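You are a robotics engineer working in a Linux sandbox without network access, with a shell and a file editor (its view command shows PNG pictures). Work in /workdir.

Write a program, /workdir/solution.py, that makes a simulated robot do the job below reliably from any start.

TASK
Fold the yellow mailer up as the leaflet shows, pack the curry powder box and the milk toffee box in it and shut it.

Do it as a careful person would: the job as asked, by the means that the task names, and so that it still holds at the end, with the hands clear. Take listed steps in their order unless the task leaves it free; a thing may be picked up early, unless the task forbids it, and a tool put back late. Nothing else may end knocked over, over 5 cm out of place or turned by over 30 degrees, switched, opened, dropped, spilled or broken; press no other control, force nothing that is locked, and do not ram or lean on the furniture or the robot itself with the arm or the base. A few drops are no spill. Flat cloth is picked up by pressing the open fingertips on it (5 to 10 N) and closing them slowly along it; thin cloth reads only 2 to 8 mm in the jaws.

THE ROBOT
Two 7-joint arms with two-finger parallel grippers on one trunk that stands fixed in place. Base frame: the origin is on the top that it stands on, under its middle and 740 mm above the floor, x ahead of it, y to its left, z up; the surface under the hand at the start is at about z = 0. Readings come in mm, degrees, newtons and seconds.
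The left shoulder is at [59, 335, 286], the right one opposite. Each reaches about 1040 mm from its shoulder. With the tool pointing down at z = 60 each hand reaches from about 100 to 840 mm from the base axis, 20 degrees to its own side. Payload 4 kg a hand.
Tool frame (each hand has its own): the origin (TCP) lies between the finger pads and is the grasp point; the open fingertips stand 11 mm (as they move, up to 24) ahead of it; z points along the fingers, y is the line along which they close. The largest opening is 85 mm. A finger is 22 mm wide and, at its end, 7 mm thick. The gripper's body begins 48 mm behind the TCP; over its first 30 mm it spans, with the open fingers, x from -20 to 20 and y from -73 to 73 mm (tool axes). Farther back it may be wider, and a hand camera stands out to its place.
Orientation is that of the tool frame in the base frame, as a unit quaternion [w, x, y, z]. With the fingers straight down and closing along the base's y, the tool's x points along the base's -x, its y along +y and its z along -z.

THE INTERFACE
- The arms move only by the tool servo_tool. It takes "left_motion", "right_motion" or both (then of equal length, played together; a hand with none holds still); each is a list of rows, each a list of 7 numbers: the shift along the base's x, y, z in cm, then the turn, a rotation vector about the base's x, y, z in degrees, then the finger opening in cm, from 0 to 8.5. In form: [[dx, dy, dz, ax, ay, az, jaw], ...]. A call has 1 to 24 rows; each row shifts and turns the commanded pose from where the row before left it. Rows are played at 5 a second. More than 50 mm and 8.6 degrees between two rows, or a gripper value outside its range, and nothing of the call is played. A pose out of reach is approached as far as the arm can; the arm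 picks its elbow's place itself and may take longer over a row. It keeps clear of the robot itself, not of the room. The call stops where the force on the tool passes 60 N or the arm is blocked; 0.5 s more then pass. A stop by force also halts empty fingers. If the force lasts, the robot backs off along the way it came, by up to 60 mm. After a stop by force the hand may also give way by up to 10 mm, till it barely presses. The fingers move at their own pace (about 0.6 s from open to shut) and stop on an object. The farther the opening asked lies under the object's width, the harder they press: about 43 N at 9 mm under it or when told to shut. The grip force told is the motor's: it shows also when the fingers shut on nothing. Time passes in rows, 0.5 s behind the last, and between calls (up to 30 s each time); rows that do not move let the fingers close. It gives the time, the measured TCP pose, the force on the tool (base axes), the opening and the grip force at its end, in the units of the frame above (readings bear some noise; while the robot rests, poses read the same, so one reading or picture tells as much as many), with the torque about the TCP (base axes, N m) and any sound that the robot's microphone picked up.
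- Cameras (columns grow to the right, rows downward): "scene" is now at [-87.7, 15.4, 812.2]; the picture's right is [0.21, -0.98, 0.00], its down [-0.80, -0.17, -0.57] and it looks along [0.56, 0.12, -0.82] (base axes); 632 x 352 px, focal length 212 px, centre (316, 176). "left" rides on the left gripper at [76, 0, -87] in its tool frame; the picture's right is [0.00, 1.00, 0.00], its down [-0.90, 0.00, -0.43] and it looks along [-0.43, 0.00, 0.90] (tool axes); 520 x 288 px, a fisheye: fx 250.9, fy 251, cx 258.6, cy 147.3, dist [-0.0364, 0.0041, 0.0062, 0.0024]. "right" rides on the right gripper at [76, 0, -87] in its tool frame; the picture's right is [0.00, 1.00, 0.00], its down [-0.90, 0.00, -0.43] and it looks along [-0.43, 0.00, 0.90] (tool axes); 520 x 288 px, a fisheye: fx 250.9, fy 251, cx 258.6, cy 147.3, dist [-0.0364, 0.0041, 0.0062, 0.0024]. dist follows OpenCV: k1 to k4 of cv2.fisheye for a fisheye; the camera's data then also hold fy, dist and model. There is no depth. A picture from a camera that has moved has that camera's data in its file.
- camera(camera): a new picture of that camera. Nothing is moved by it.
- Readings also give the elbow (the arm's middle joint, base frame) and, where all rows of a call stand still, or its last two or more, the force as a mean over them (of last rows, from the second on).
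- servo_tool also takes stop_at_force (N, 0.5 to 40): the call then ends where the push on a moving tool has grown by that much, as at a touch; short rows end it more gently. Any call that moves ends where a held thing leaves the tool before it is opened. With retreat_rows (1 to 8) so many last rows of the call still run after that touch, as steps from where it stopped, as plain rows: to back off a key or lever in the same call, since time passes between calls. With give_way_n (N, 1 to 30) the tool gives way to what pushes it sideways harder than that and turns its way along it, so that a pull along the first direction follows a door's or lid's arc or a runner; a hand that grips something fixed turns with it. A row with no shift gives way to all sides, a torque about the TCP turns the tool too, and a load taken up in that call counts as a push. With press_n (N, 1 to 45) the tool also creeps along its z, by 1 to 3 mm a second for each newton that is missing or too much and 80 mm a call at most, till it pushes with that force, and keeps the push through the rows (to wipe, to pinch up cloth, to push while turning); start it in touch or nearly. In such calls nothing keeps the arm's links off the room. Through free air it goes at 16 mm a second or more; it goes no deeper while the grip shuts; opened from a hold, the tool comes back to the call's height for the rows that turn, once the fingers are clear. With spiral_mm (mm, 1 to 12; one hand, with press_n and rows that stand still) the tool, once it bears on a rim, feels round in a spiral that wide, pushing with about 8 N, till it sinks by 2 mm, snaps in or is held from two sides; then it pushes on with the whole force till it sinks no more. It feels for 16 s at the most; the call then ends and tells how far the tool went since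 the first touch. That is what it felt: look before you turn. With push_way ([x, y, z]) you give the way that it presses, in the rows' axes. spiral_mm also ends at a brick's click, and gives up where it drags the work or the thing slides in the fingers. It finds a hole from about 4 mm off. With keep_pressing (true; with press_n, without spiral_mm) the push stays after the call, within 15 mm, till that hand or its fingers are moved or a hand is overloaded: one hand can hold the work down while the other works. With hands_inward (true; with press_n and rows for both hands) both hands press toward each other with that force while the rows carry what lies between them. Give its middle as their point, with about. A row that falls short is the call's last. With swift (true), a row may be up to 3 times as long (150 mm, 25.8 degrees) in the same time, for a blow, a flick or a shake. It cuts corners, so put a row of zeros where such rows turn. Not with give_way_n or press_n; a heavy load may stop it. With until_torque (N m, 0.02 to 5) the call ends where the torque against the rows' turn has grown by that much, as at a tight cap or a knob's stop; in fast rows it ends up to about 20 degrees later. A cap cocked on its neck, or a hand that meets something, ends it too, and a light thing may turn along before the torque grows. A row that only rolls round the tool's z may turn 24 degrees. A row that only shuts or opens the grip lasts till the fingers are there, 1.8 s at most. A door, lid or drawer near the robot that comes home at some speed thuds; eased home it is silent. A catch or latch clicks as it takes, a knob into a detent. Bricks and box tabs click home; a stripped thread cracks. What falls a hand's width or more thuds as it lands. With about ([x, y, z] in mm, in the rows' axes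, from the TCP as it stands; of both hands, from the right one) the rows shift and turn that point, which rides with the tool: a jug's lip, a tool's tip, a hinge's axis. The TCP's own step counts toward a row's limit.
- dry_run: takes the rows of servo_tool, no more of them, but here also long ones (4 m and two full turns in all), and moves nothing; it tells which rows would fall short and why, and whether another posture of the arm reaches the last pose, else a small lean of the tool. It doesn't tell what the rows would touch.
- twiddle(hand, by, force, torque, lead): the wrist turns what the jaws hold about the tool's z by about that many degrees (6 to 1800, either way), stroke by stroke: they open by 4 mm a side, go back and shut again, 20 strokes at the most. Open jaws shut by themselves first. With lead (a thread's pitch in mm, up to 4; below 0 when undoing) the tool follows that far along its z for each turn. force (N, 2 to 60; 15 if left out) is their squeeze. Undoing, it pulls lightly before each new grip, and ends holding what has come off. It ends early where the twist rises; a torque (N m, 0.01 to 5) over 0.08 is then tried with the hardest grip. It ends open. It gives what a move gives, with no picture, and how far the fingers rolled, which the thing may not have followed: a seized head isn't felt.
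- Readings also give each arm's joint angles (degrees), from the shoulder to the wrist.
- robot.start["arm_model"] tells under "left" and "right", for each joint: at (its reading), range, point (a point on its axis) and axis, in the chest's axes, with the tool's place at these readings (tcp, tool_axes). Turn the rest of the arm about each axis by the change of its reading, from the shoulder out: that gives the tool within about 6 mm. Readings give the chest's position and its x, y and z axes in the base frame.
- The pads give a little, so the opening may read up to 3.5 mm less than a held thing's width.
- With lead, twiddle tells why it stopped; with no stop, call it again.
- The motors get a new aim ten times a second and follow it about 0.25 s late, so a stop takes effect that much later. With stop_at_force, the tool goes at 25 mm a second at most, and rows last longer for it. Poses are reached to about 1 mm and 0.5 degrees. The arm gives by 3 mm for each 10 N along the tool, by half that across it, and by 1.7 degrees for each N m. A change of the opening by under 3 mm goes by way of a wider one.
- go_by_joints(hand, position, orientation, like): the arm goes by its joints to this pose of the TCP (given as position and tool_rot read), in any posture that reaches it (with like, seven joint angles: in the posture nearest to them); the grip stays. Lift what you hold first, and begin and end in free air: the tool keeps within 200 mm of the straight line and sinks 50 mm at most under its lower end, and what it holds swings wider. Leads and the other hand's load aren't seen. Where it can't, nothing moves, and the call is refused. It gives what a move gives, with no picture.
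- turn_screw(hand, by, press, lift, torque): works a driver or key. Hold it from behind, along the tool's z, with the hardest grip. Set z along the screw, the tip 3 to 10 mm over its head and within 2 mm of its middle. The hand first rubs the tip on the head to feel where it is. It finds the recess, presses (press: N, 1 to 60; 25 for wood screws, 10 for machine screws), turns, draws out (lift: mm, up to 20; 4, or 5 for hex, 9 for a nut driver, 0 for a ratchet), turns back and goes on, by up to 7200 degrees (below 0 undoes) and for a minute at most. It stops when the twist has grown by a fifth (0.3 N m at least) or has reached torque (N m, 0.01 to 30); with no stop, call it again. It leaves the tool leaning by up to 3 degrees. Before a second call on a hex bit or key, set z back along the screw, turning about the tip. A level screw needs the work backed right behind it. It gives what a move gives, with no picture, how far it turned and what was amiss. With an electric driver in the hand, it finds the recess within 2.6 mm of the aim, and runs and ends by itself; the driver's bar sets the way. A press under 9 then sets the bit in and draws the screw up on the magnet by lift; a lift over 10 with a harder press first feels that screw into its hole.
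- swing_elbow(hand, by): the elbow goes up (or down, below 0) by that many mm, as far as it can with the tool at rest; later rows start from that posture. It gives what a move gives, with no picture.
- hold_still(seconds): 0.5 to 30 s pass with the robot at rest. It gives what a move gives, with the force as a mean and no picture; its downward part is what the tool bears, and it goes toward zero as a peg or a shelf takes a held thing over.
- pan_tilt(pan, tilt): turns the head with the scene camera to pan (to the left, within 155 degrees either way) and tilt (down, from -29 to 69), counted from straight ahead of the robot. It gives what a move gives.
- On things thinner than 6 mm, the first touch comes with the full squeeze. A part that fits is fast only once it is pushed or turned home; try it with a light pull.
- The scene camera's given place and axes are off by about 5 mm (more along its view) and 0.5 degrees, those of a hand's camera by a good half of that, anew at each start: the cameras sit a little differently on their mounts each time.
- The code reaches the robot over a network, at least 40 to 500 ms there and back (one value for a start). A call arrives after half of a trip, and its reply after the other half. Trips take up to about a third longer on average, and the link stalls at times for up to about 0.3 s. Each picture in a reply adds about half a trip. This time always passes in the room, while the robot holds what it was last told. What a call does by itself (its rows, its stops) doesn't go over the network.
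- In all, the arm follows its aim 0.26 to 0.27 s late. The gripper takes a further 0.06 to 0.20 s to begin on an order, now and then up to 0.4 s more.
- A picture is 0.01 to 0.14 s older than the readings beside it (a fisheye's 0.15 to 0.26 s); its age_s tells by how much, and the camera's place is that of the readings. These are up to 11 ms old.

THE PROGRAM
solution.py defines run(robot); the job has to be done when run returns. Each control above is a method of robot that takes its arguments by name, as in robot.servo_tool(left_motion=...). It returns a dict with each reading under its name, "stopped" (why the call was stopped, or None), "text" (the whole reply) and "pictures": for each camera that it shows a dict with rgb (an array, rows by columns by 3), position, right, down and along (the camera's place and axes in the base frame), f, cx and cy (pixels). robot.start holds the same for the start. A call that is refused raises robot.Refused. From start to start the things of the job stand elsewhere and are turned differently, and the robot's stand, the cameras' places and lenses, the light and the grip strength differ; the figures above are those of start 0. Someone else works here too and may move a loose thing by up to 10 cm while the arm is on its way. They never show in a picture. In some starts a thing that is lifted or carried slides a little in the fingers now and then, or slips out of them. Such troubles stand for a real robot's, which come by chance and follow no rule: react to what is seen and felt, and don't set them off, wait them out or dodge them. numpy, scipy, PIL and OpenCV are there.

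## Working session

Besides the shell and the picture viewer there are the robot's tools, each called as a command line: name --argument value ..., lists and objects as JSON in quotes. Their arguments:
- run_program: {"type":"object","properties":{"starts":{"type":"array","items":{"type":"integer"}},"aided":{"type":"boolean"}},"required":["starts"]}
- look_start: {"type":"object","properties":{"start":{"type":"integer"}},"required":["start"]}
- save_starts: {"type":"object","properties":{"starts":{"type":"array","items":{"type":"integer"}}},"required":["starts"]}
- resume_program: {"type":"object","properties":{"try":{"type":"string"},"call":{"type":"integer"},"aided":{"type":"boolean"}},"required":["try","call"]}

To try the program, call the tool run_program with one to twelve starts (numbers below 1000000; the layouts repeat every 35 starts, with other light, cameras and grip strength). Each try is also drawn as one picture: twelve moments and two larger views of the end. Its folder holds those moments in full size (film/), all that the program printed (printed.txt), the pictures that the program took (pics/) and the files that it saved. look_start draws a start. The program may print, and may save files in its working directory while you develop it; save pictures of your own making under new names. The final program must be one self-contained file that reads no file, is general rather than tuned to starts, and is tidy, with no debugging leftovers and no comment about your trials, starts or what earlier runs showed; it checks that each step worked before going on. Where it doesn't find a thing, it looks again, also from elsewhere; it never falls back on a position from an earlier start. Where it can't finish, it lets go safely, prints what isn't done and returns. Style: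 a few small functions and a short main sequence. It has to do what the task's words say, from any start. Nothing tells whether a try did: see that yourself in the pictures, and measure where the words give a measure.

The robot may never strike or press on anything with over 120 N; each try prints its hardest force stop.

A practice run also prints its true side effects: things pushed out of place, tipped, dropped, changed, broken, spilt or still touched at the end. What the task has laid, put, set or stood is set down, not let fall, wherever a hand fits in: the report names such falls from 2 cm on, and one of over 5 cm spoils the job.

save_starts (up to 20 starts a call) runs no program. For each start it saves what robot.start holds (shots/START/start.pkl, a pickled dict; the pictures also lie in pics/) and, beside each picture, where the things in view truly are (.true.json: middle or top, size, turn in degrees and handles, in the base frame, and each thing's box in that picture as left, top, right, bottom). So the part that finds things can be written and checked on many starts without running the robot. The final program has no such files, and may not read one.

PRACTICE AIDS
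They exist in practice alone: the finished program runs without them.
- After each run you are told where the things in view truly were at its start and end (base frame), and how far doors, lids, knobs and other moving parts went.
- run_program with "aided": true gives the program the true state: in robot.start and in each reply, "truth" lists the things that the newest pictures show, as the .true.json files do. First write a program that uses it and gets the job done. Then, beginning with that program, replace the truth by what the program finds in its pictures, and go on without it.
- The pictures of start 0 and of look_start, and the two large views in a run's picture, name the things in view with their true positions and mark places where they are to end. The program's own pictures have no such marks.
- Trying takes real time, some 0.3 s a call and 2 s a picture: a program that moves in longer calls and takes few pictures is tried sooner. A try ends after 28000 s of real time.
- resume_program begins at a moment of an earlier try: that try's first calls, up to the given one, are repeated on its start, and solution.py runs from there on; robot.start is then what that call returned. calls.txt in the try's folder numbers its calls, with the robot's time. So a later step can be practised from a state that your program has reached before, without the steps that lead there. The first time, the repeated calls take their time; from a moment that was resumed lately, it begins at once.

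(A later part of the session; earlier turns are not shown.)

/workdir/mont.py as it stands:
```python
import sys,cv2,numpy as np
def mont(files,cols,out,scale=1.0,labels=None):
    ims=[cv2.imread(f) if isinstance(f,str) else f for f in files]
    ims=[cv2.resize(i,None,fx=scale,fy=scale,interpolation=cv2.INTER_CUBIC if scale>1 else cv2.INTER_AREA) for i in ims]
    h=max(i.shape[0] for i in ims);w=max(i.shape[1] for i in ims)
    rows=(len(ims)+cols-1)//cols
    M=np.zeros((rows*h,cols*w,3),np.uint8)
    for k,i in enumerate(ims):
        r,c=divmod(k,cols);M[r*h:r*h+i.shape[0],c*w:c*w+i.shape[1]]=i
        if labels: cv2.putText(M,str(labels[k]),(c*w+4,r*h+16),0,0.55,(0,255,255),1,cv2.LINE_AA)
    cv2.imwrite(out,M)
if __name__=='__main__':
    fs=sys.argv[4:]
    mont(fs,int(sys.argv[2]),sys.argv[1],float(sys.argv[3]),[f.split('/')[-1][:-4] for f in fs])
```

View /workdir/v/a.png

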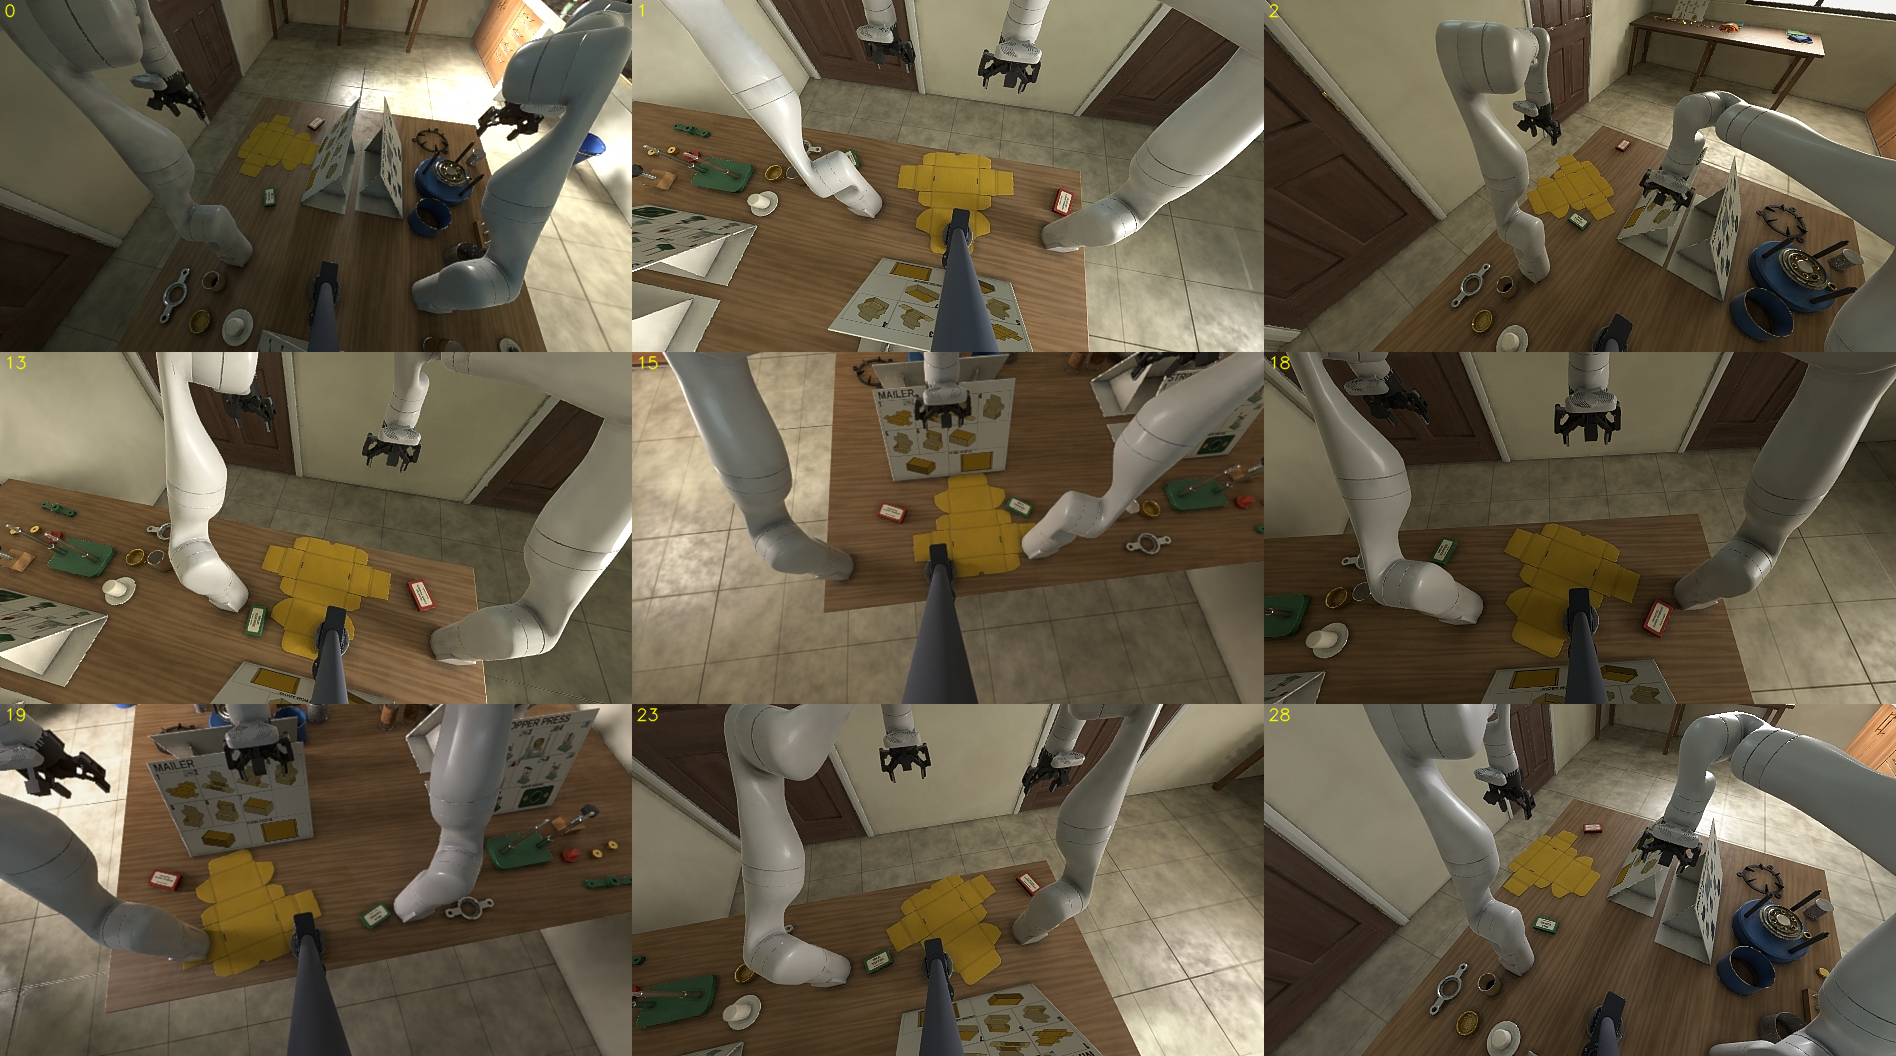

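```bash
cd /workdir; python3 -c "
import cv2
from mont import *
a=cv2.imread('shots/15/pics/000_scene.png')[10:150,220:400]
b=cv2.imread('shots/19/pics/000_scene.png')[40:180,140:320]
mont([a,b],2,'v/a.png',5.0)
S=[1,13,15,19,33,7]
mont([f'shots/{s}/pics/000_{c}.png' for s in S for c in ['left','right']],4,'v/b.png',0.9,[f'{s}{c}' for s in S for c in 'LR'])
"
```

```text
(no output)
```

View /workdir/v/a.png

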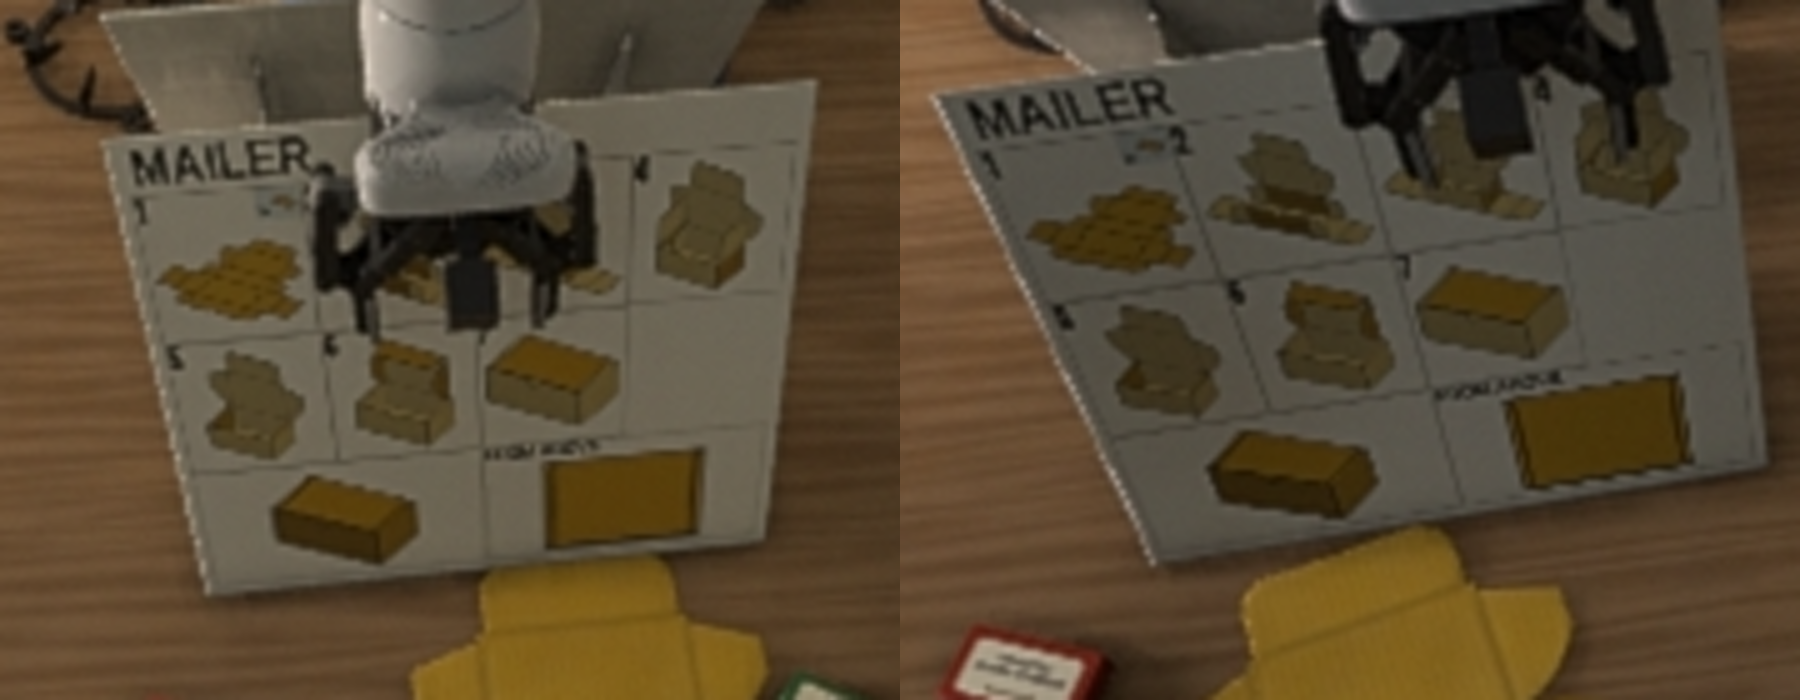

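View /workdir/v/b.png

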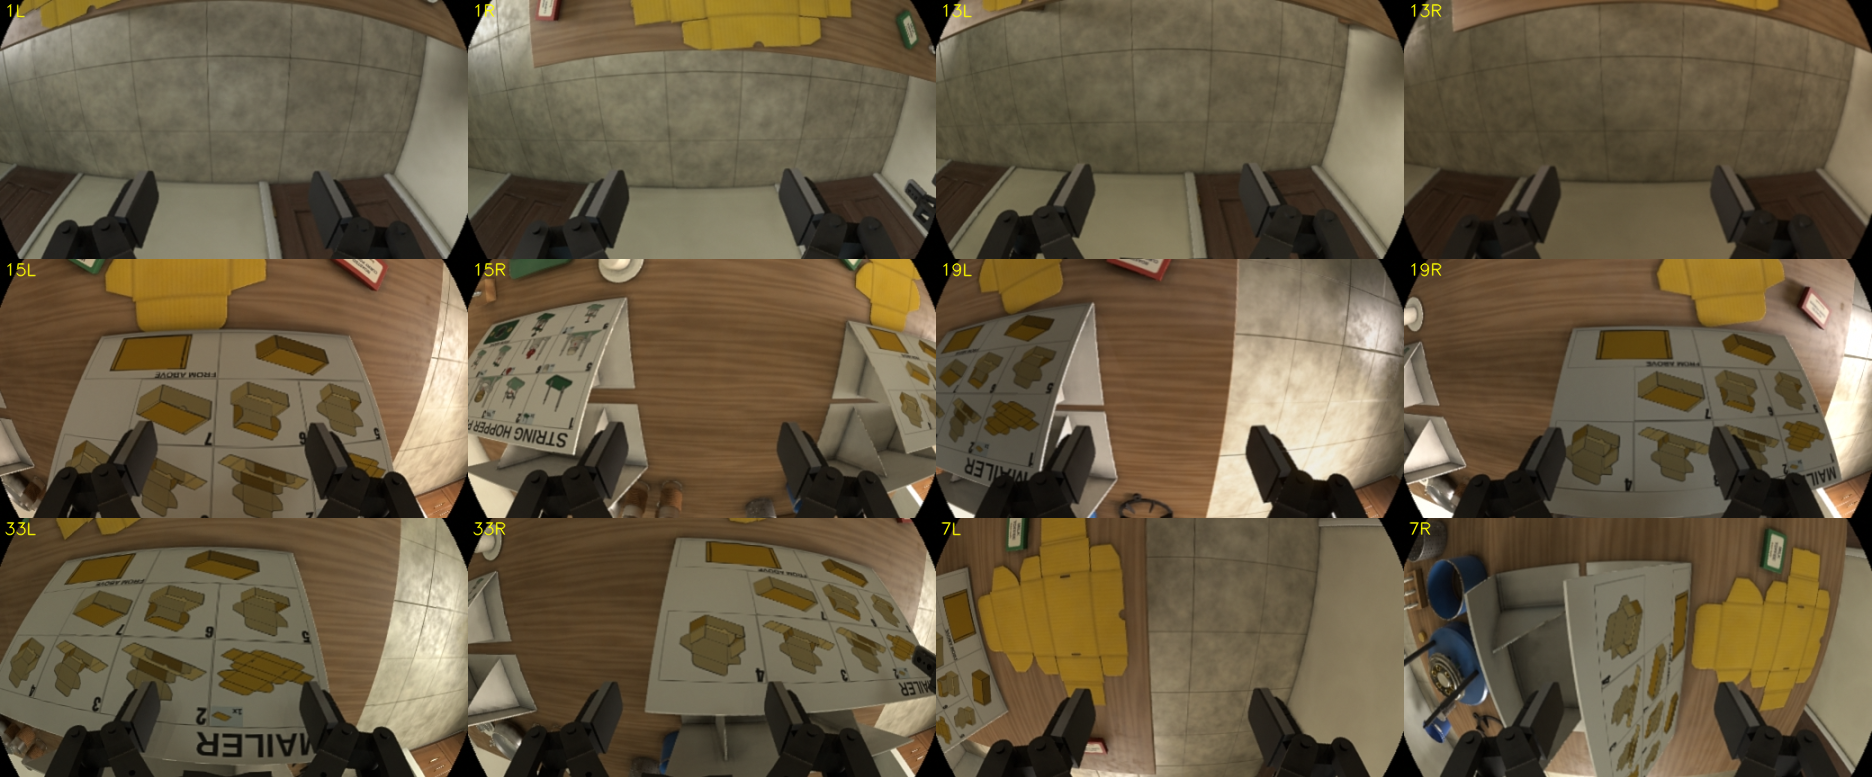

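```bash
cd /workdir; cat > lib0.py <<'E'
import numpy as np, cv2, pickle
from scipy.spatial.transform import Rotation as Rot
def quat2R(q): return Rot.from_quat([q[1],q[2],q[3],q[0]]).as_matrix()
def R2quat(R):
    q=Rot.from_matrix(R).as_quat(); return [float(q[3]),float(q[0]),float(q[1]),float(q[2])]
def rv(v): return Rot.from_rotvec(np.radians(np.array(v,float))).as_matrix()
DOWN=np.diag([-1.,1,-1])
class B:
    def __init__(s,robot): s.r=robot; s.last=robot.start; s.jaw={h:robot.start[h+'_opening']/10 for h in('left','right')}; s.n=0
    def pose(s,h): return np.array(s.last[h+'_position'],float),quat2R(s.last[h+'_tool_rot'])
    def move(s,h,p,R=None,jaw=None,step=45,**kw):
        p0,R0=s.pose(h); R=R0 if R is None else R
        if jaw is not None: s.jaw[h]=jaw/10
        d=np.array(p,float)-p0; w=np.degrees(Rot.from_matrix(R@R0.T).as_rotvec())
        n=int(max(1,np.ceil(np.linalg.norm(d)/step),np.ceil(np.linalg.norm(w)/8)))
        rows=[[*(d/n/10),*(w/n),min(8.5,s.jaw[h])]]*n
        for i in range(0,n,24):
            s.last=s.r.servo_tool(**{h+'_motion':rows[i:i+24]},**kw)
            if s.last['stopped']: print('stopped',s.last['stopped']); break
        return s.last
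    def snap(s,c,name):
        r=s.r.camera(camera=c); pickle.dump(r,open(name+'.pkl','wb')); return r
E
cat lib0.py > solution.py; cat >> solution.py <<'E'
def run(robot):
    b=B(robot)
    print(robot.start.keys())
    # leaflet close-ups
    R=rv([0,-25,0])@DOWN
    for i,(x,y,z) in enumerate([(370,30,290),(370,-70,290),(370,-170,290),(330,-170,190),(330,-70,190),(330,30,190)]):
        r=b.move('left',[x,y,z],R)
        if i==0: print(r['text'], r.keys(), r['pictures'].keys())
        r=b.snap('left',f'leaf{i}')
        if i==0: print(r['text'], r.keys())
    r=b.move('left',[250,-100,200],DOWN)
    print(r['text'])
    for i,(x,y,z) in enumerate([(200,-134,200),(150,-134,150),(100,-134,150),(250,-134,120)]):
        r=b.move('left',[x,y,z],rv([0,25.5,0])@DOWN)
        print(r['text'])
        b.snap('left',f'blank{i}')
        b.snap('scene',f'scene{i}')
E
```

```text
(no output)
```

run_program --starts '[15]' --aided true

```text
start 15: the program ran to its end; ended at 21 s after 25 calls; force stops 0; side effects: none; picture: runs/003_start15/film.png
truly, at the start (base frame, mm): yellow mailer middle [92.0, -134.0, 2.0], turned -90.0 degrees; curry powder box middle [230.0, 150.0, 9.0], turned -115.0 degrees; yellow mailer inside top [96.0, -134.0, 3.0], turned -90.0 degrees; milk toffee box middle [201.0, -301.0, 9.0], turned -126.0 degrees; leaflet middle [454.0, -70.0, 133.0], turned -90.0 degrees; yellow mailer tuck flap middle [332.0, -135.0, 2.0], turned to -0.0 degrees (shut 90.0, open 0.0); yellow mailer left lid wing middle [255.0, -35.0, 2.0], turned to 0.0 degrees (shut 90.0, open 0.0); yellow mailer lid middle [255.0, -134.0, 2.0], turned to -0.0 degrees (shut 90.0, open 0.0); yellow mailer left back ear middle [173.0, -27.0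, 2.0], turned to 0.0 degrees (shut 90.0, open 0.0); yellow mailer back wall middle [175.0, -134.0, 2.0], turned to -0.0 degrees (shut 90.0, open 0.0); yellow mailer right lid wing middle [255.0, -234.0, 2.0], turned to 0.0 degrees (shut 90.0, open 0.0); leaflet middle [661.0, -70.0, 133.0], turned 90.0 degrees; dough roll middle [255.0, -750.0, 32.0], turned -90.0 degrees; yellow mailer right back ear middle [173.0, -242.0, 2.0], turned to 0.0 degrees (shut 90.0, open 0.0); yellow mailer left outer wall middle [93.0, -15.0, 2.0], turned to -0.0 degrees (shut 90.0, open 0.0); yellow mailer left wall top middle [93.0, 19.0, 2.0], turned to -0.0 degrees (shut 90.0, open 0.0)
truly, at the end (base frame, mm): yellow mailer middle [92.0, -134.0, 2.0], turned -90.0 degrees; curry powder box middle [230.0, 150.0, 9.0], turned -115.0 degrees; yellow mailer inside top [96.0, -134.0, 3.0], turned -90.0 degrees; milk toffee box middle [201.0, -301.0, 9.0], turned -126.0 degrees; yellow mailer lid middle [255.0, -134.0, 2.0], turned to -0.0 degrees (shut 90.0, open 0.0); yellow mailer back wall middle [175.0, -134.0, 2.0], turned to -0.0 degrees (shut 90.0, open 0.0); yellow mailer tuck flap middle [332.0, -135.0, 2.0], turned to -0.0 degrees (shut 90.0, open 0.0); yellow mailer right lid wing middle [255.0, -234.0, 2.0], turned to 0.0 degrees (shut 90.0, open 0.0); yellow mailer left lid wing middle [255.0, -35.0, 2.0], turned to 0.0 degrees (shut 90.0, open 0.0); yellow mailer right back ear middle [173.0, -242.0, 2.0], turned to 0.0 degrees (shut 90.0, open 0.0); yellow mailer left back ear middle [173.0, -27.0, 2.0], turned to 0.0 degrees (shut 90.0, open 0.0); leaflet middle [454.0, -70.0, 133.0], turned -90.0 degrees; yellow mailer right outer wall middle [92.0, -253.0, 2.0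], turned to -0.0 degrees (shut 90.0, open 0.0); yellow mailer left outer wall middle [93.0, -15.0, 2.0], turned to -0.0 degrees (shut 90.0, open 0.0); yellow mailer right wall top middle [92.0, -287.0, 2.0], turned to -0.0 degrees (shut 90.0, open 0.0); yellow mailer left wall top middle [93.0, 19.0, 2.0], turned to -0.0 degrees (shut 90.0, open 0.0)
truly, parts that move: yellow mailer tuck flap turns from 90 (shut) to 0 (open) degrees: -0 at the start, -0 to -0 on the way, -0 at the end; yellow mailer left lid wing turns from 90 (shut) to 0 (open) degrees: 0 at the start, 0 to 0 on the way, 0 at the end; yellow mailer lid turns from 90 (shut) to 0 (open) degrees: -0 at the start, -0 to -0 on the way, -0 at the end; yellow mailer left back ear turns from 90 (shut) to 0 (open) degrees: 0 at the start, 0 to 0 on the way, 0 at the end; yellow mailer back wall turns from 90 (shut) to 0 (open) degrees: -0 at the start, -0 to -0 on the way, -0 at the end; yellow mailer right lid wing turns from 90 (shut) to 0 (open) degrees: 0 at the start, 0 to 0 on the way, 0 at the end; yellow mailer right back ear turns from 90 (shut) to 0 (open) degrees: 0 at the start, 0 to 0 on the way, 0 at the end; yellow mailer left outer wall turns from 90 (shut) to 0 (open) degrees: -0 at the start, -0 to -0 on the way, -0 at the end
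s z of: [110.0, -330.0]
chest position: [-0.1, -0.0, 285.7]
chest axes: [[1.0, 0.0, 0.0], [0.0, 1.0, 0.0], [0.0, 0.0, 1.0]]
head pan, tilt: [-6.0, 71.4]
time: 16.7
left_position: [149.5, -135.7, 151.0]
left_tool_rot: [-0.222, -0.001, 0.975, -0.001]
left_ft_force: [0.3, -0.5, 0.2]
left_ft_torque: [0.02, 0.0, 0.04]
left_opening: 85.1
left_grip_force: 0.1
left_joint angles: [52.9, 40.2, -18.9, 87.1, -13.0, 64.4, 118.0]
left_elbow: [228.1, 117.1, 608.4]
right_position: [398.7, -596.0, 341.4]
right_tool_rot: [0.0, 0.0, 1.0, 0.0]
right_ft_force: [0.0, 0.2, 0.5]
right_ft_torque: [0.0, -0.05, -0.04]
right_opening: 85.3
right_grip_force: 0.1
right_joint angles: [-25.8, 16.4, 17.4, 81.1, -4.9, 83.2, -136.9]
right_elbow: [164.4, -387.7, 688.4]
left joints allow a turn about the tool's z of: [120.0, -330.0]
chest position: [-0.1, -0.0, 285.7]
chest axes: [[1.0, 0.0, 0.0], [0.0, 1.0, 0.0], [0.0, 0.0, 1.0]]
head pan, tilt: [-6.0, 71.4]
time: 18.4
left_position: [100.7, -133.5, 149.3]
left_tool_rot: [-0.221, -0.001, 0.975, -0.001]
left_ft_force: [1.2, -0.1, -1.0]
left_ft_torque: [-0.03, 0.01, 0.0]
left_opening: 85.1
left_grip_force: 0.0
left_joint angles: [56.5, 38.3, -20.5, 91.9, -13.9, 59.6, 114.1]
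left_elbow: [207.3, 118.3, 616.3]
right_position: [398.8, -595.9, 341.4]
right_tool_rot: [0.0, 0.0, 1.0, 0.0]
right_ft_force: [1.4, 0.9, 0.2]
right_ft_torque: [-0.01, -0.03, -0.03]
right_opening: 85.3
right_grip_force: 0.0
right_joint angles: [-25.8, 16.4, 17.4, 81.1, -4.9, 83.2, -136.9]
right_elbow: [164.4, -387.7, 688.4]
left joints allow a turn about the tool's z of: [130.0, -320.0]
chest position: [-0.1, -0.0, 285.7]
chest axes: [[1.0, 0.0, 0.0], [0.0, 1.0, 0.0], [0.0, 0.0, 1.0]]
head pan, tilt: [-6.0, 71.4]
time: 20.6
left_position: [249.0, -135.1, 120.9]
left_tool_rot: [-0.221, 0.0, 0.975, -0.002]
left_ft_force: [0.8, 0.0, 0.0]
left_ft_torque: [0.01, 0.0, 0.0]
left_opening: 85.1
left_grip_force: 0.1
left_joint angles: [45.9, 48.0, -17.3, 77.1, -9.7, 69.9, 125.3]
left_elbow: [281.0, 113.9, 569.7]
right_position: [398.8, -595.9, 341.6]
right_tool_rot: [0.0, 0.0, 1.0, 0.0]
right_ft_force: [0.1, -0.2, 0.3]
right_ft_torque: [0.0, 0.02, -0.02]
right_opening: 85.3
right_grip_force: 0.0
right_joint angles: [-25.8, 16.4, 17.4, 81.1, -4.9, 83.2, -136.9]
right_elbow: [164.4, -387.7, 688.4]
left joints allow a turn about the tool's z of: [100.0, -340.0]
chest position: [-0.1, -0.0, 285.7]
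chest axes: [[1.0, 0.0, 0.0], [0.0, 1.0, 0.0], [0.0, 0.0, 1.0]]
head pan, tilt: [-6.0, 71.4]
```

```bash
cd /workdir; ls runs runs/003*; ls runs/003*/*/ | head -80; cat runs/003*/calls.txt | cut -c1-200| head; head -30 runs/003*/printed.txt
```

```text
runs:
003_start15

runs/003_start15:
blank0.pkl
blank1.pkl
blank2.pkl
blank3.pkl
calls.txt
film
film.png
leaf0.pkl
leaf1.pkl
leaf2.pkl
leaf3.pkl
leaf4.pkl
leaf5.pkl
pics
printed.txt
scene0.pkl
scene1.pkl
scene2.pkl
scene3.pkl
solution.py
runs/003_start15/film/:
00_0s.png
01_6s.png
02_6s.png
03_11s.png
04_15s.png
05_15s.png
06_17s.png
07_17s.png
08_19s.png
09_21s.png
10_21s.png
11_21s.png

runs/003_start15/pics/:
000_left.json
000_left.png
000_right.json
000_right.png
000_scene.json
000_scene.png
002_left.json
002_left.png
004_left.json
004_left.png
007_left.json
007_left.png
009_left.json
009_left.png
011_left.json
011_left.png
014_left.json
014_left.png
017_left.json
017_left.png
018_scene.json
018_scene.png
020_left.json
020_left.png
021_scene.json
021_scene.png
023_left.json
023_left.png
024_scene.json
024_scene.png
026_left.json
026_left.png
027_scene.json
027_scene.png
1 1.4 s servo_tool
2 1.6 s camera
3 3.8 s servo_tool
4 4.0 s camera
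5 5.4 s servo_tool
6 5.6 s camera
7 7.4 s servo_tool
8 7.6 s camera
9 9.7 s servo_tool
10 9.9 s camera
dict_keys(['stopped', 'text', 'time', 'left_position', 'left_tool_rot', 'left_ft_force', 'left_ft_torque', 'left_opening', 'left_grip_force', 'left_joint angles', 'left_elbow', 'right_position', 'right_tool_rot', 'right_ft_force', 'right_ft_torque', 'right_opening', 'right_grip_force', 'right_joint angles', 'right_elbow', 'chest position', 'chest axes', 'head pan, tilt', 'truth', 'pictures', 'arm_model'])
time: 1.4
left_position: [370.4, 30.9, 290.6]
left_tool_rot: [0.215, 0.0, 0.977, 0.0]
left_ft_force: [-0.7, -0.5, -1.3]
left_ft_torque: [-0.01, -0.01, -0.02]
left_opening: 85.1
left_grip_force: 0.1
left_joint angles: [58.7, 8.7, 0.0, 105.8, 26.0, 55.0, 108.2]
left_elbow: [98.4, 278.1, 700.5]
right_position: [398.8, -596.0, 341.4]
right_tool_rot: [0.0, 0.0, 1.0, 0.0]
right_ft_force: [0.8, -0.6, 0.0]
right_ft_torque: [0.0, 0.04, 0.04]
right_opening: 85.3
right_grip_force: 0.1
right_joint angles: [-25.9, 16.5, 17.3, 81.1, -4.9, 83.2, -136.9]
right_elbow: [164.4, -387.7, 688.4]
left joints allow a turn about the tool's z of: [70.0, -290.0]
chest position: [-0.1, -0.0, 285.7]
chest axes: [[1.0, 0.0, 0.0], [0.0, 1.0, 0.0], [0.0, 0.0, 1.0]]
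head pan, tilt: [-6.0, 71.4] dict_keys(['stopped', 'text', 'time', 'left_position', 'left_tool_rot', 'left_ft_force', 'left_ft_torque', 'left_opening', 'left_grip_force', 'left_joint angles', 'left_elbow', 'right_position', 'right_tool_rot', 'right_ft_force', 'right_ft_torque', 'right_opening', 'right_grip_force', 'right_joint angles', 'right_elbow', "left joints allow a turn about the tool's z of", 'chest position', 'chest axes', 'head pan, tilt', 'truth', 'pictures']) dict_keys([])
taken dict_keys(['stopped', 'text', 'taken', 'truth', 'pictures'])
time: 13.3
left_position: [250.3, -101.2, 200.7]
left_tool_rot: [0.003, 0.001, 1.0, 0.002]
left_ft_force: [-0.4, -0.3, 0.9]
left_ft_torque: [0.01, 0.04, -0.01]
left_opening: 85.1
left_grip_force: 0.1
```

View /workdir/runs/003_start15/film.png

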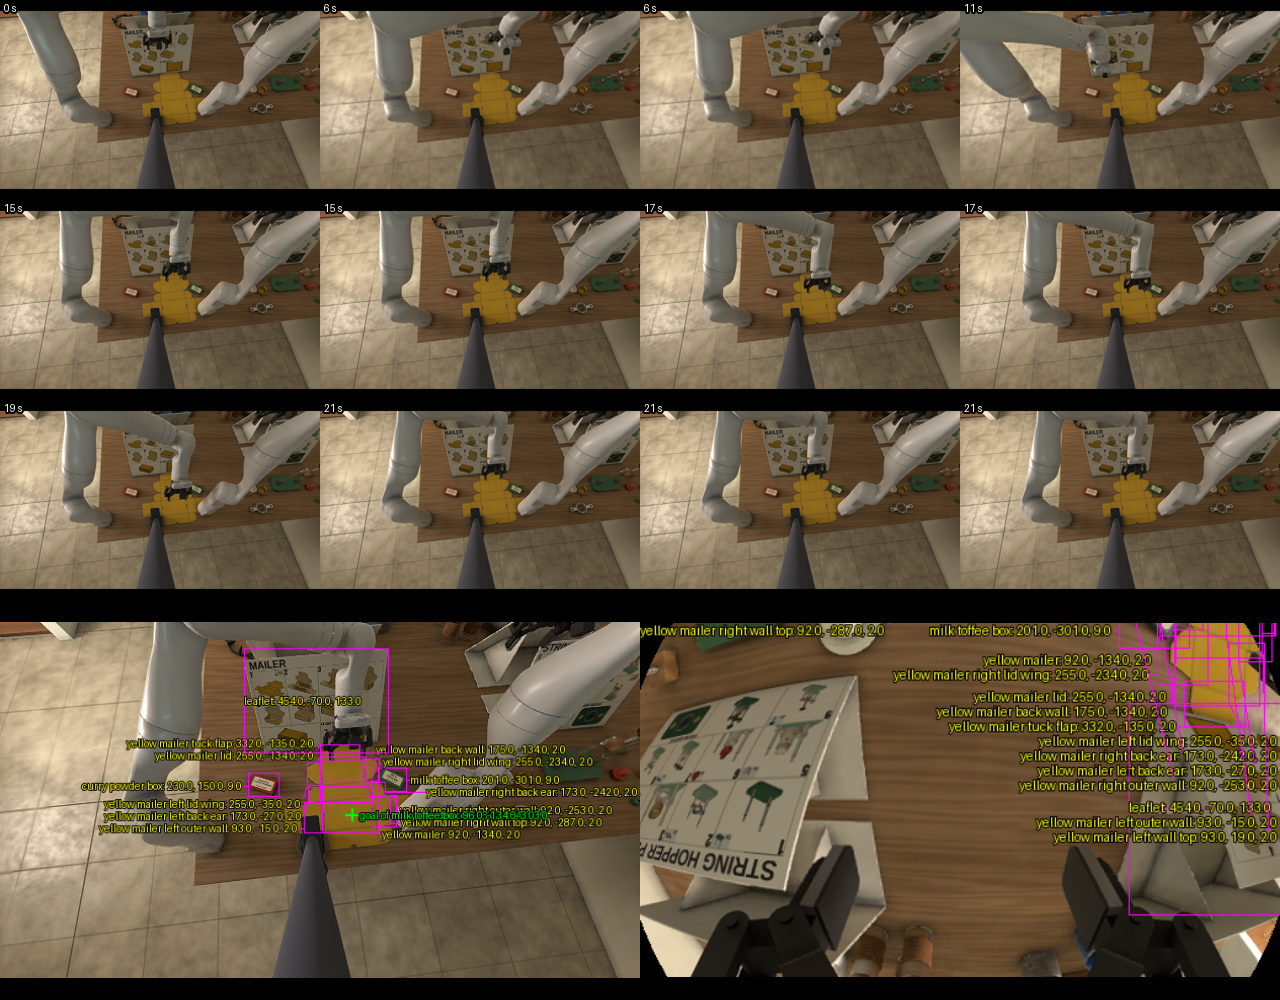

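```bash
cd /workdir; python3 -c "
import cv2,pickle
from mont import *
L=[pickle.load(open(f'runs/003_start15/leaf{i}.pkl','rb'))['pictures']['left']['rgb'][::-1,::-1,::-1].copy() for i in range(6)]
mont(L,2,'v/a.png',1.8)
L=[pickle.load(open(f'runs/003_start15/blank{i}.pkl','rb'))['pictures']['left']['rgb'][::-1,::-1,::-1].copy() for i in range(4)]
mont(L,2,'v/b.png',1.8)
"
```

```text
(no output)
```

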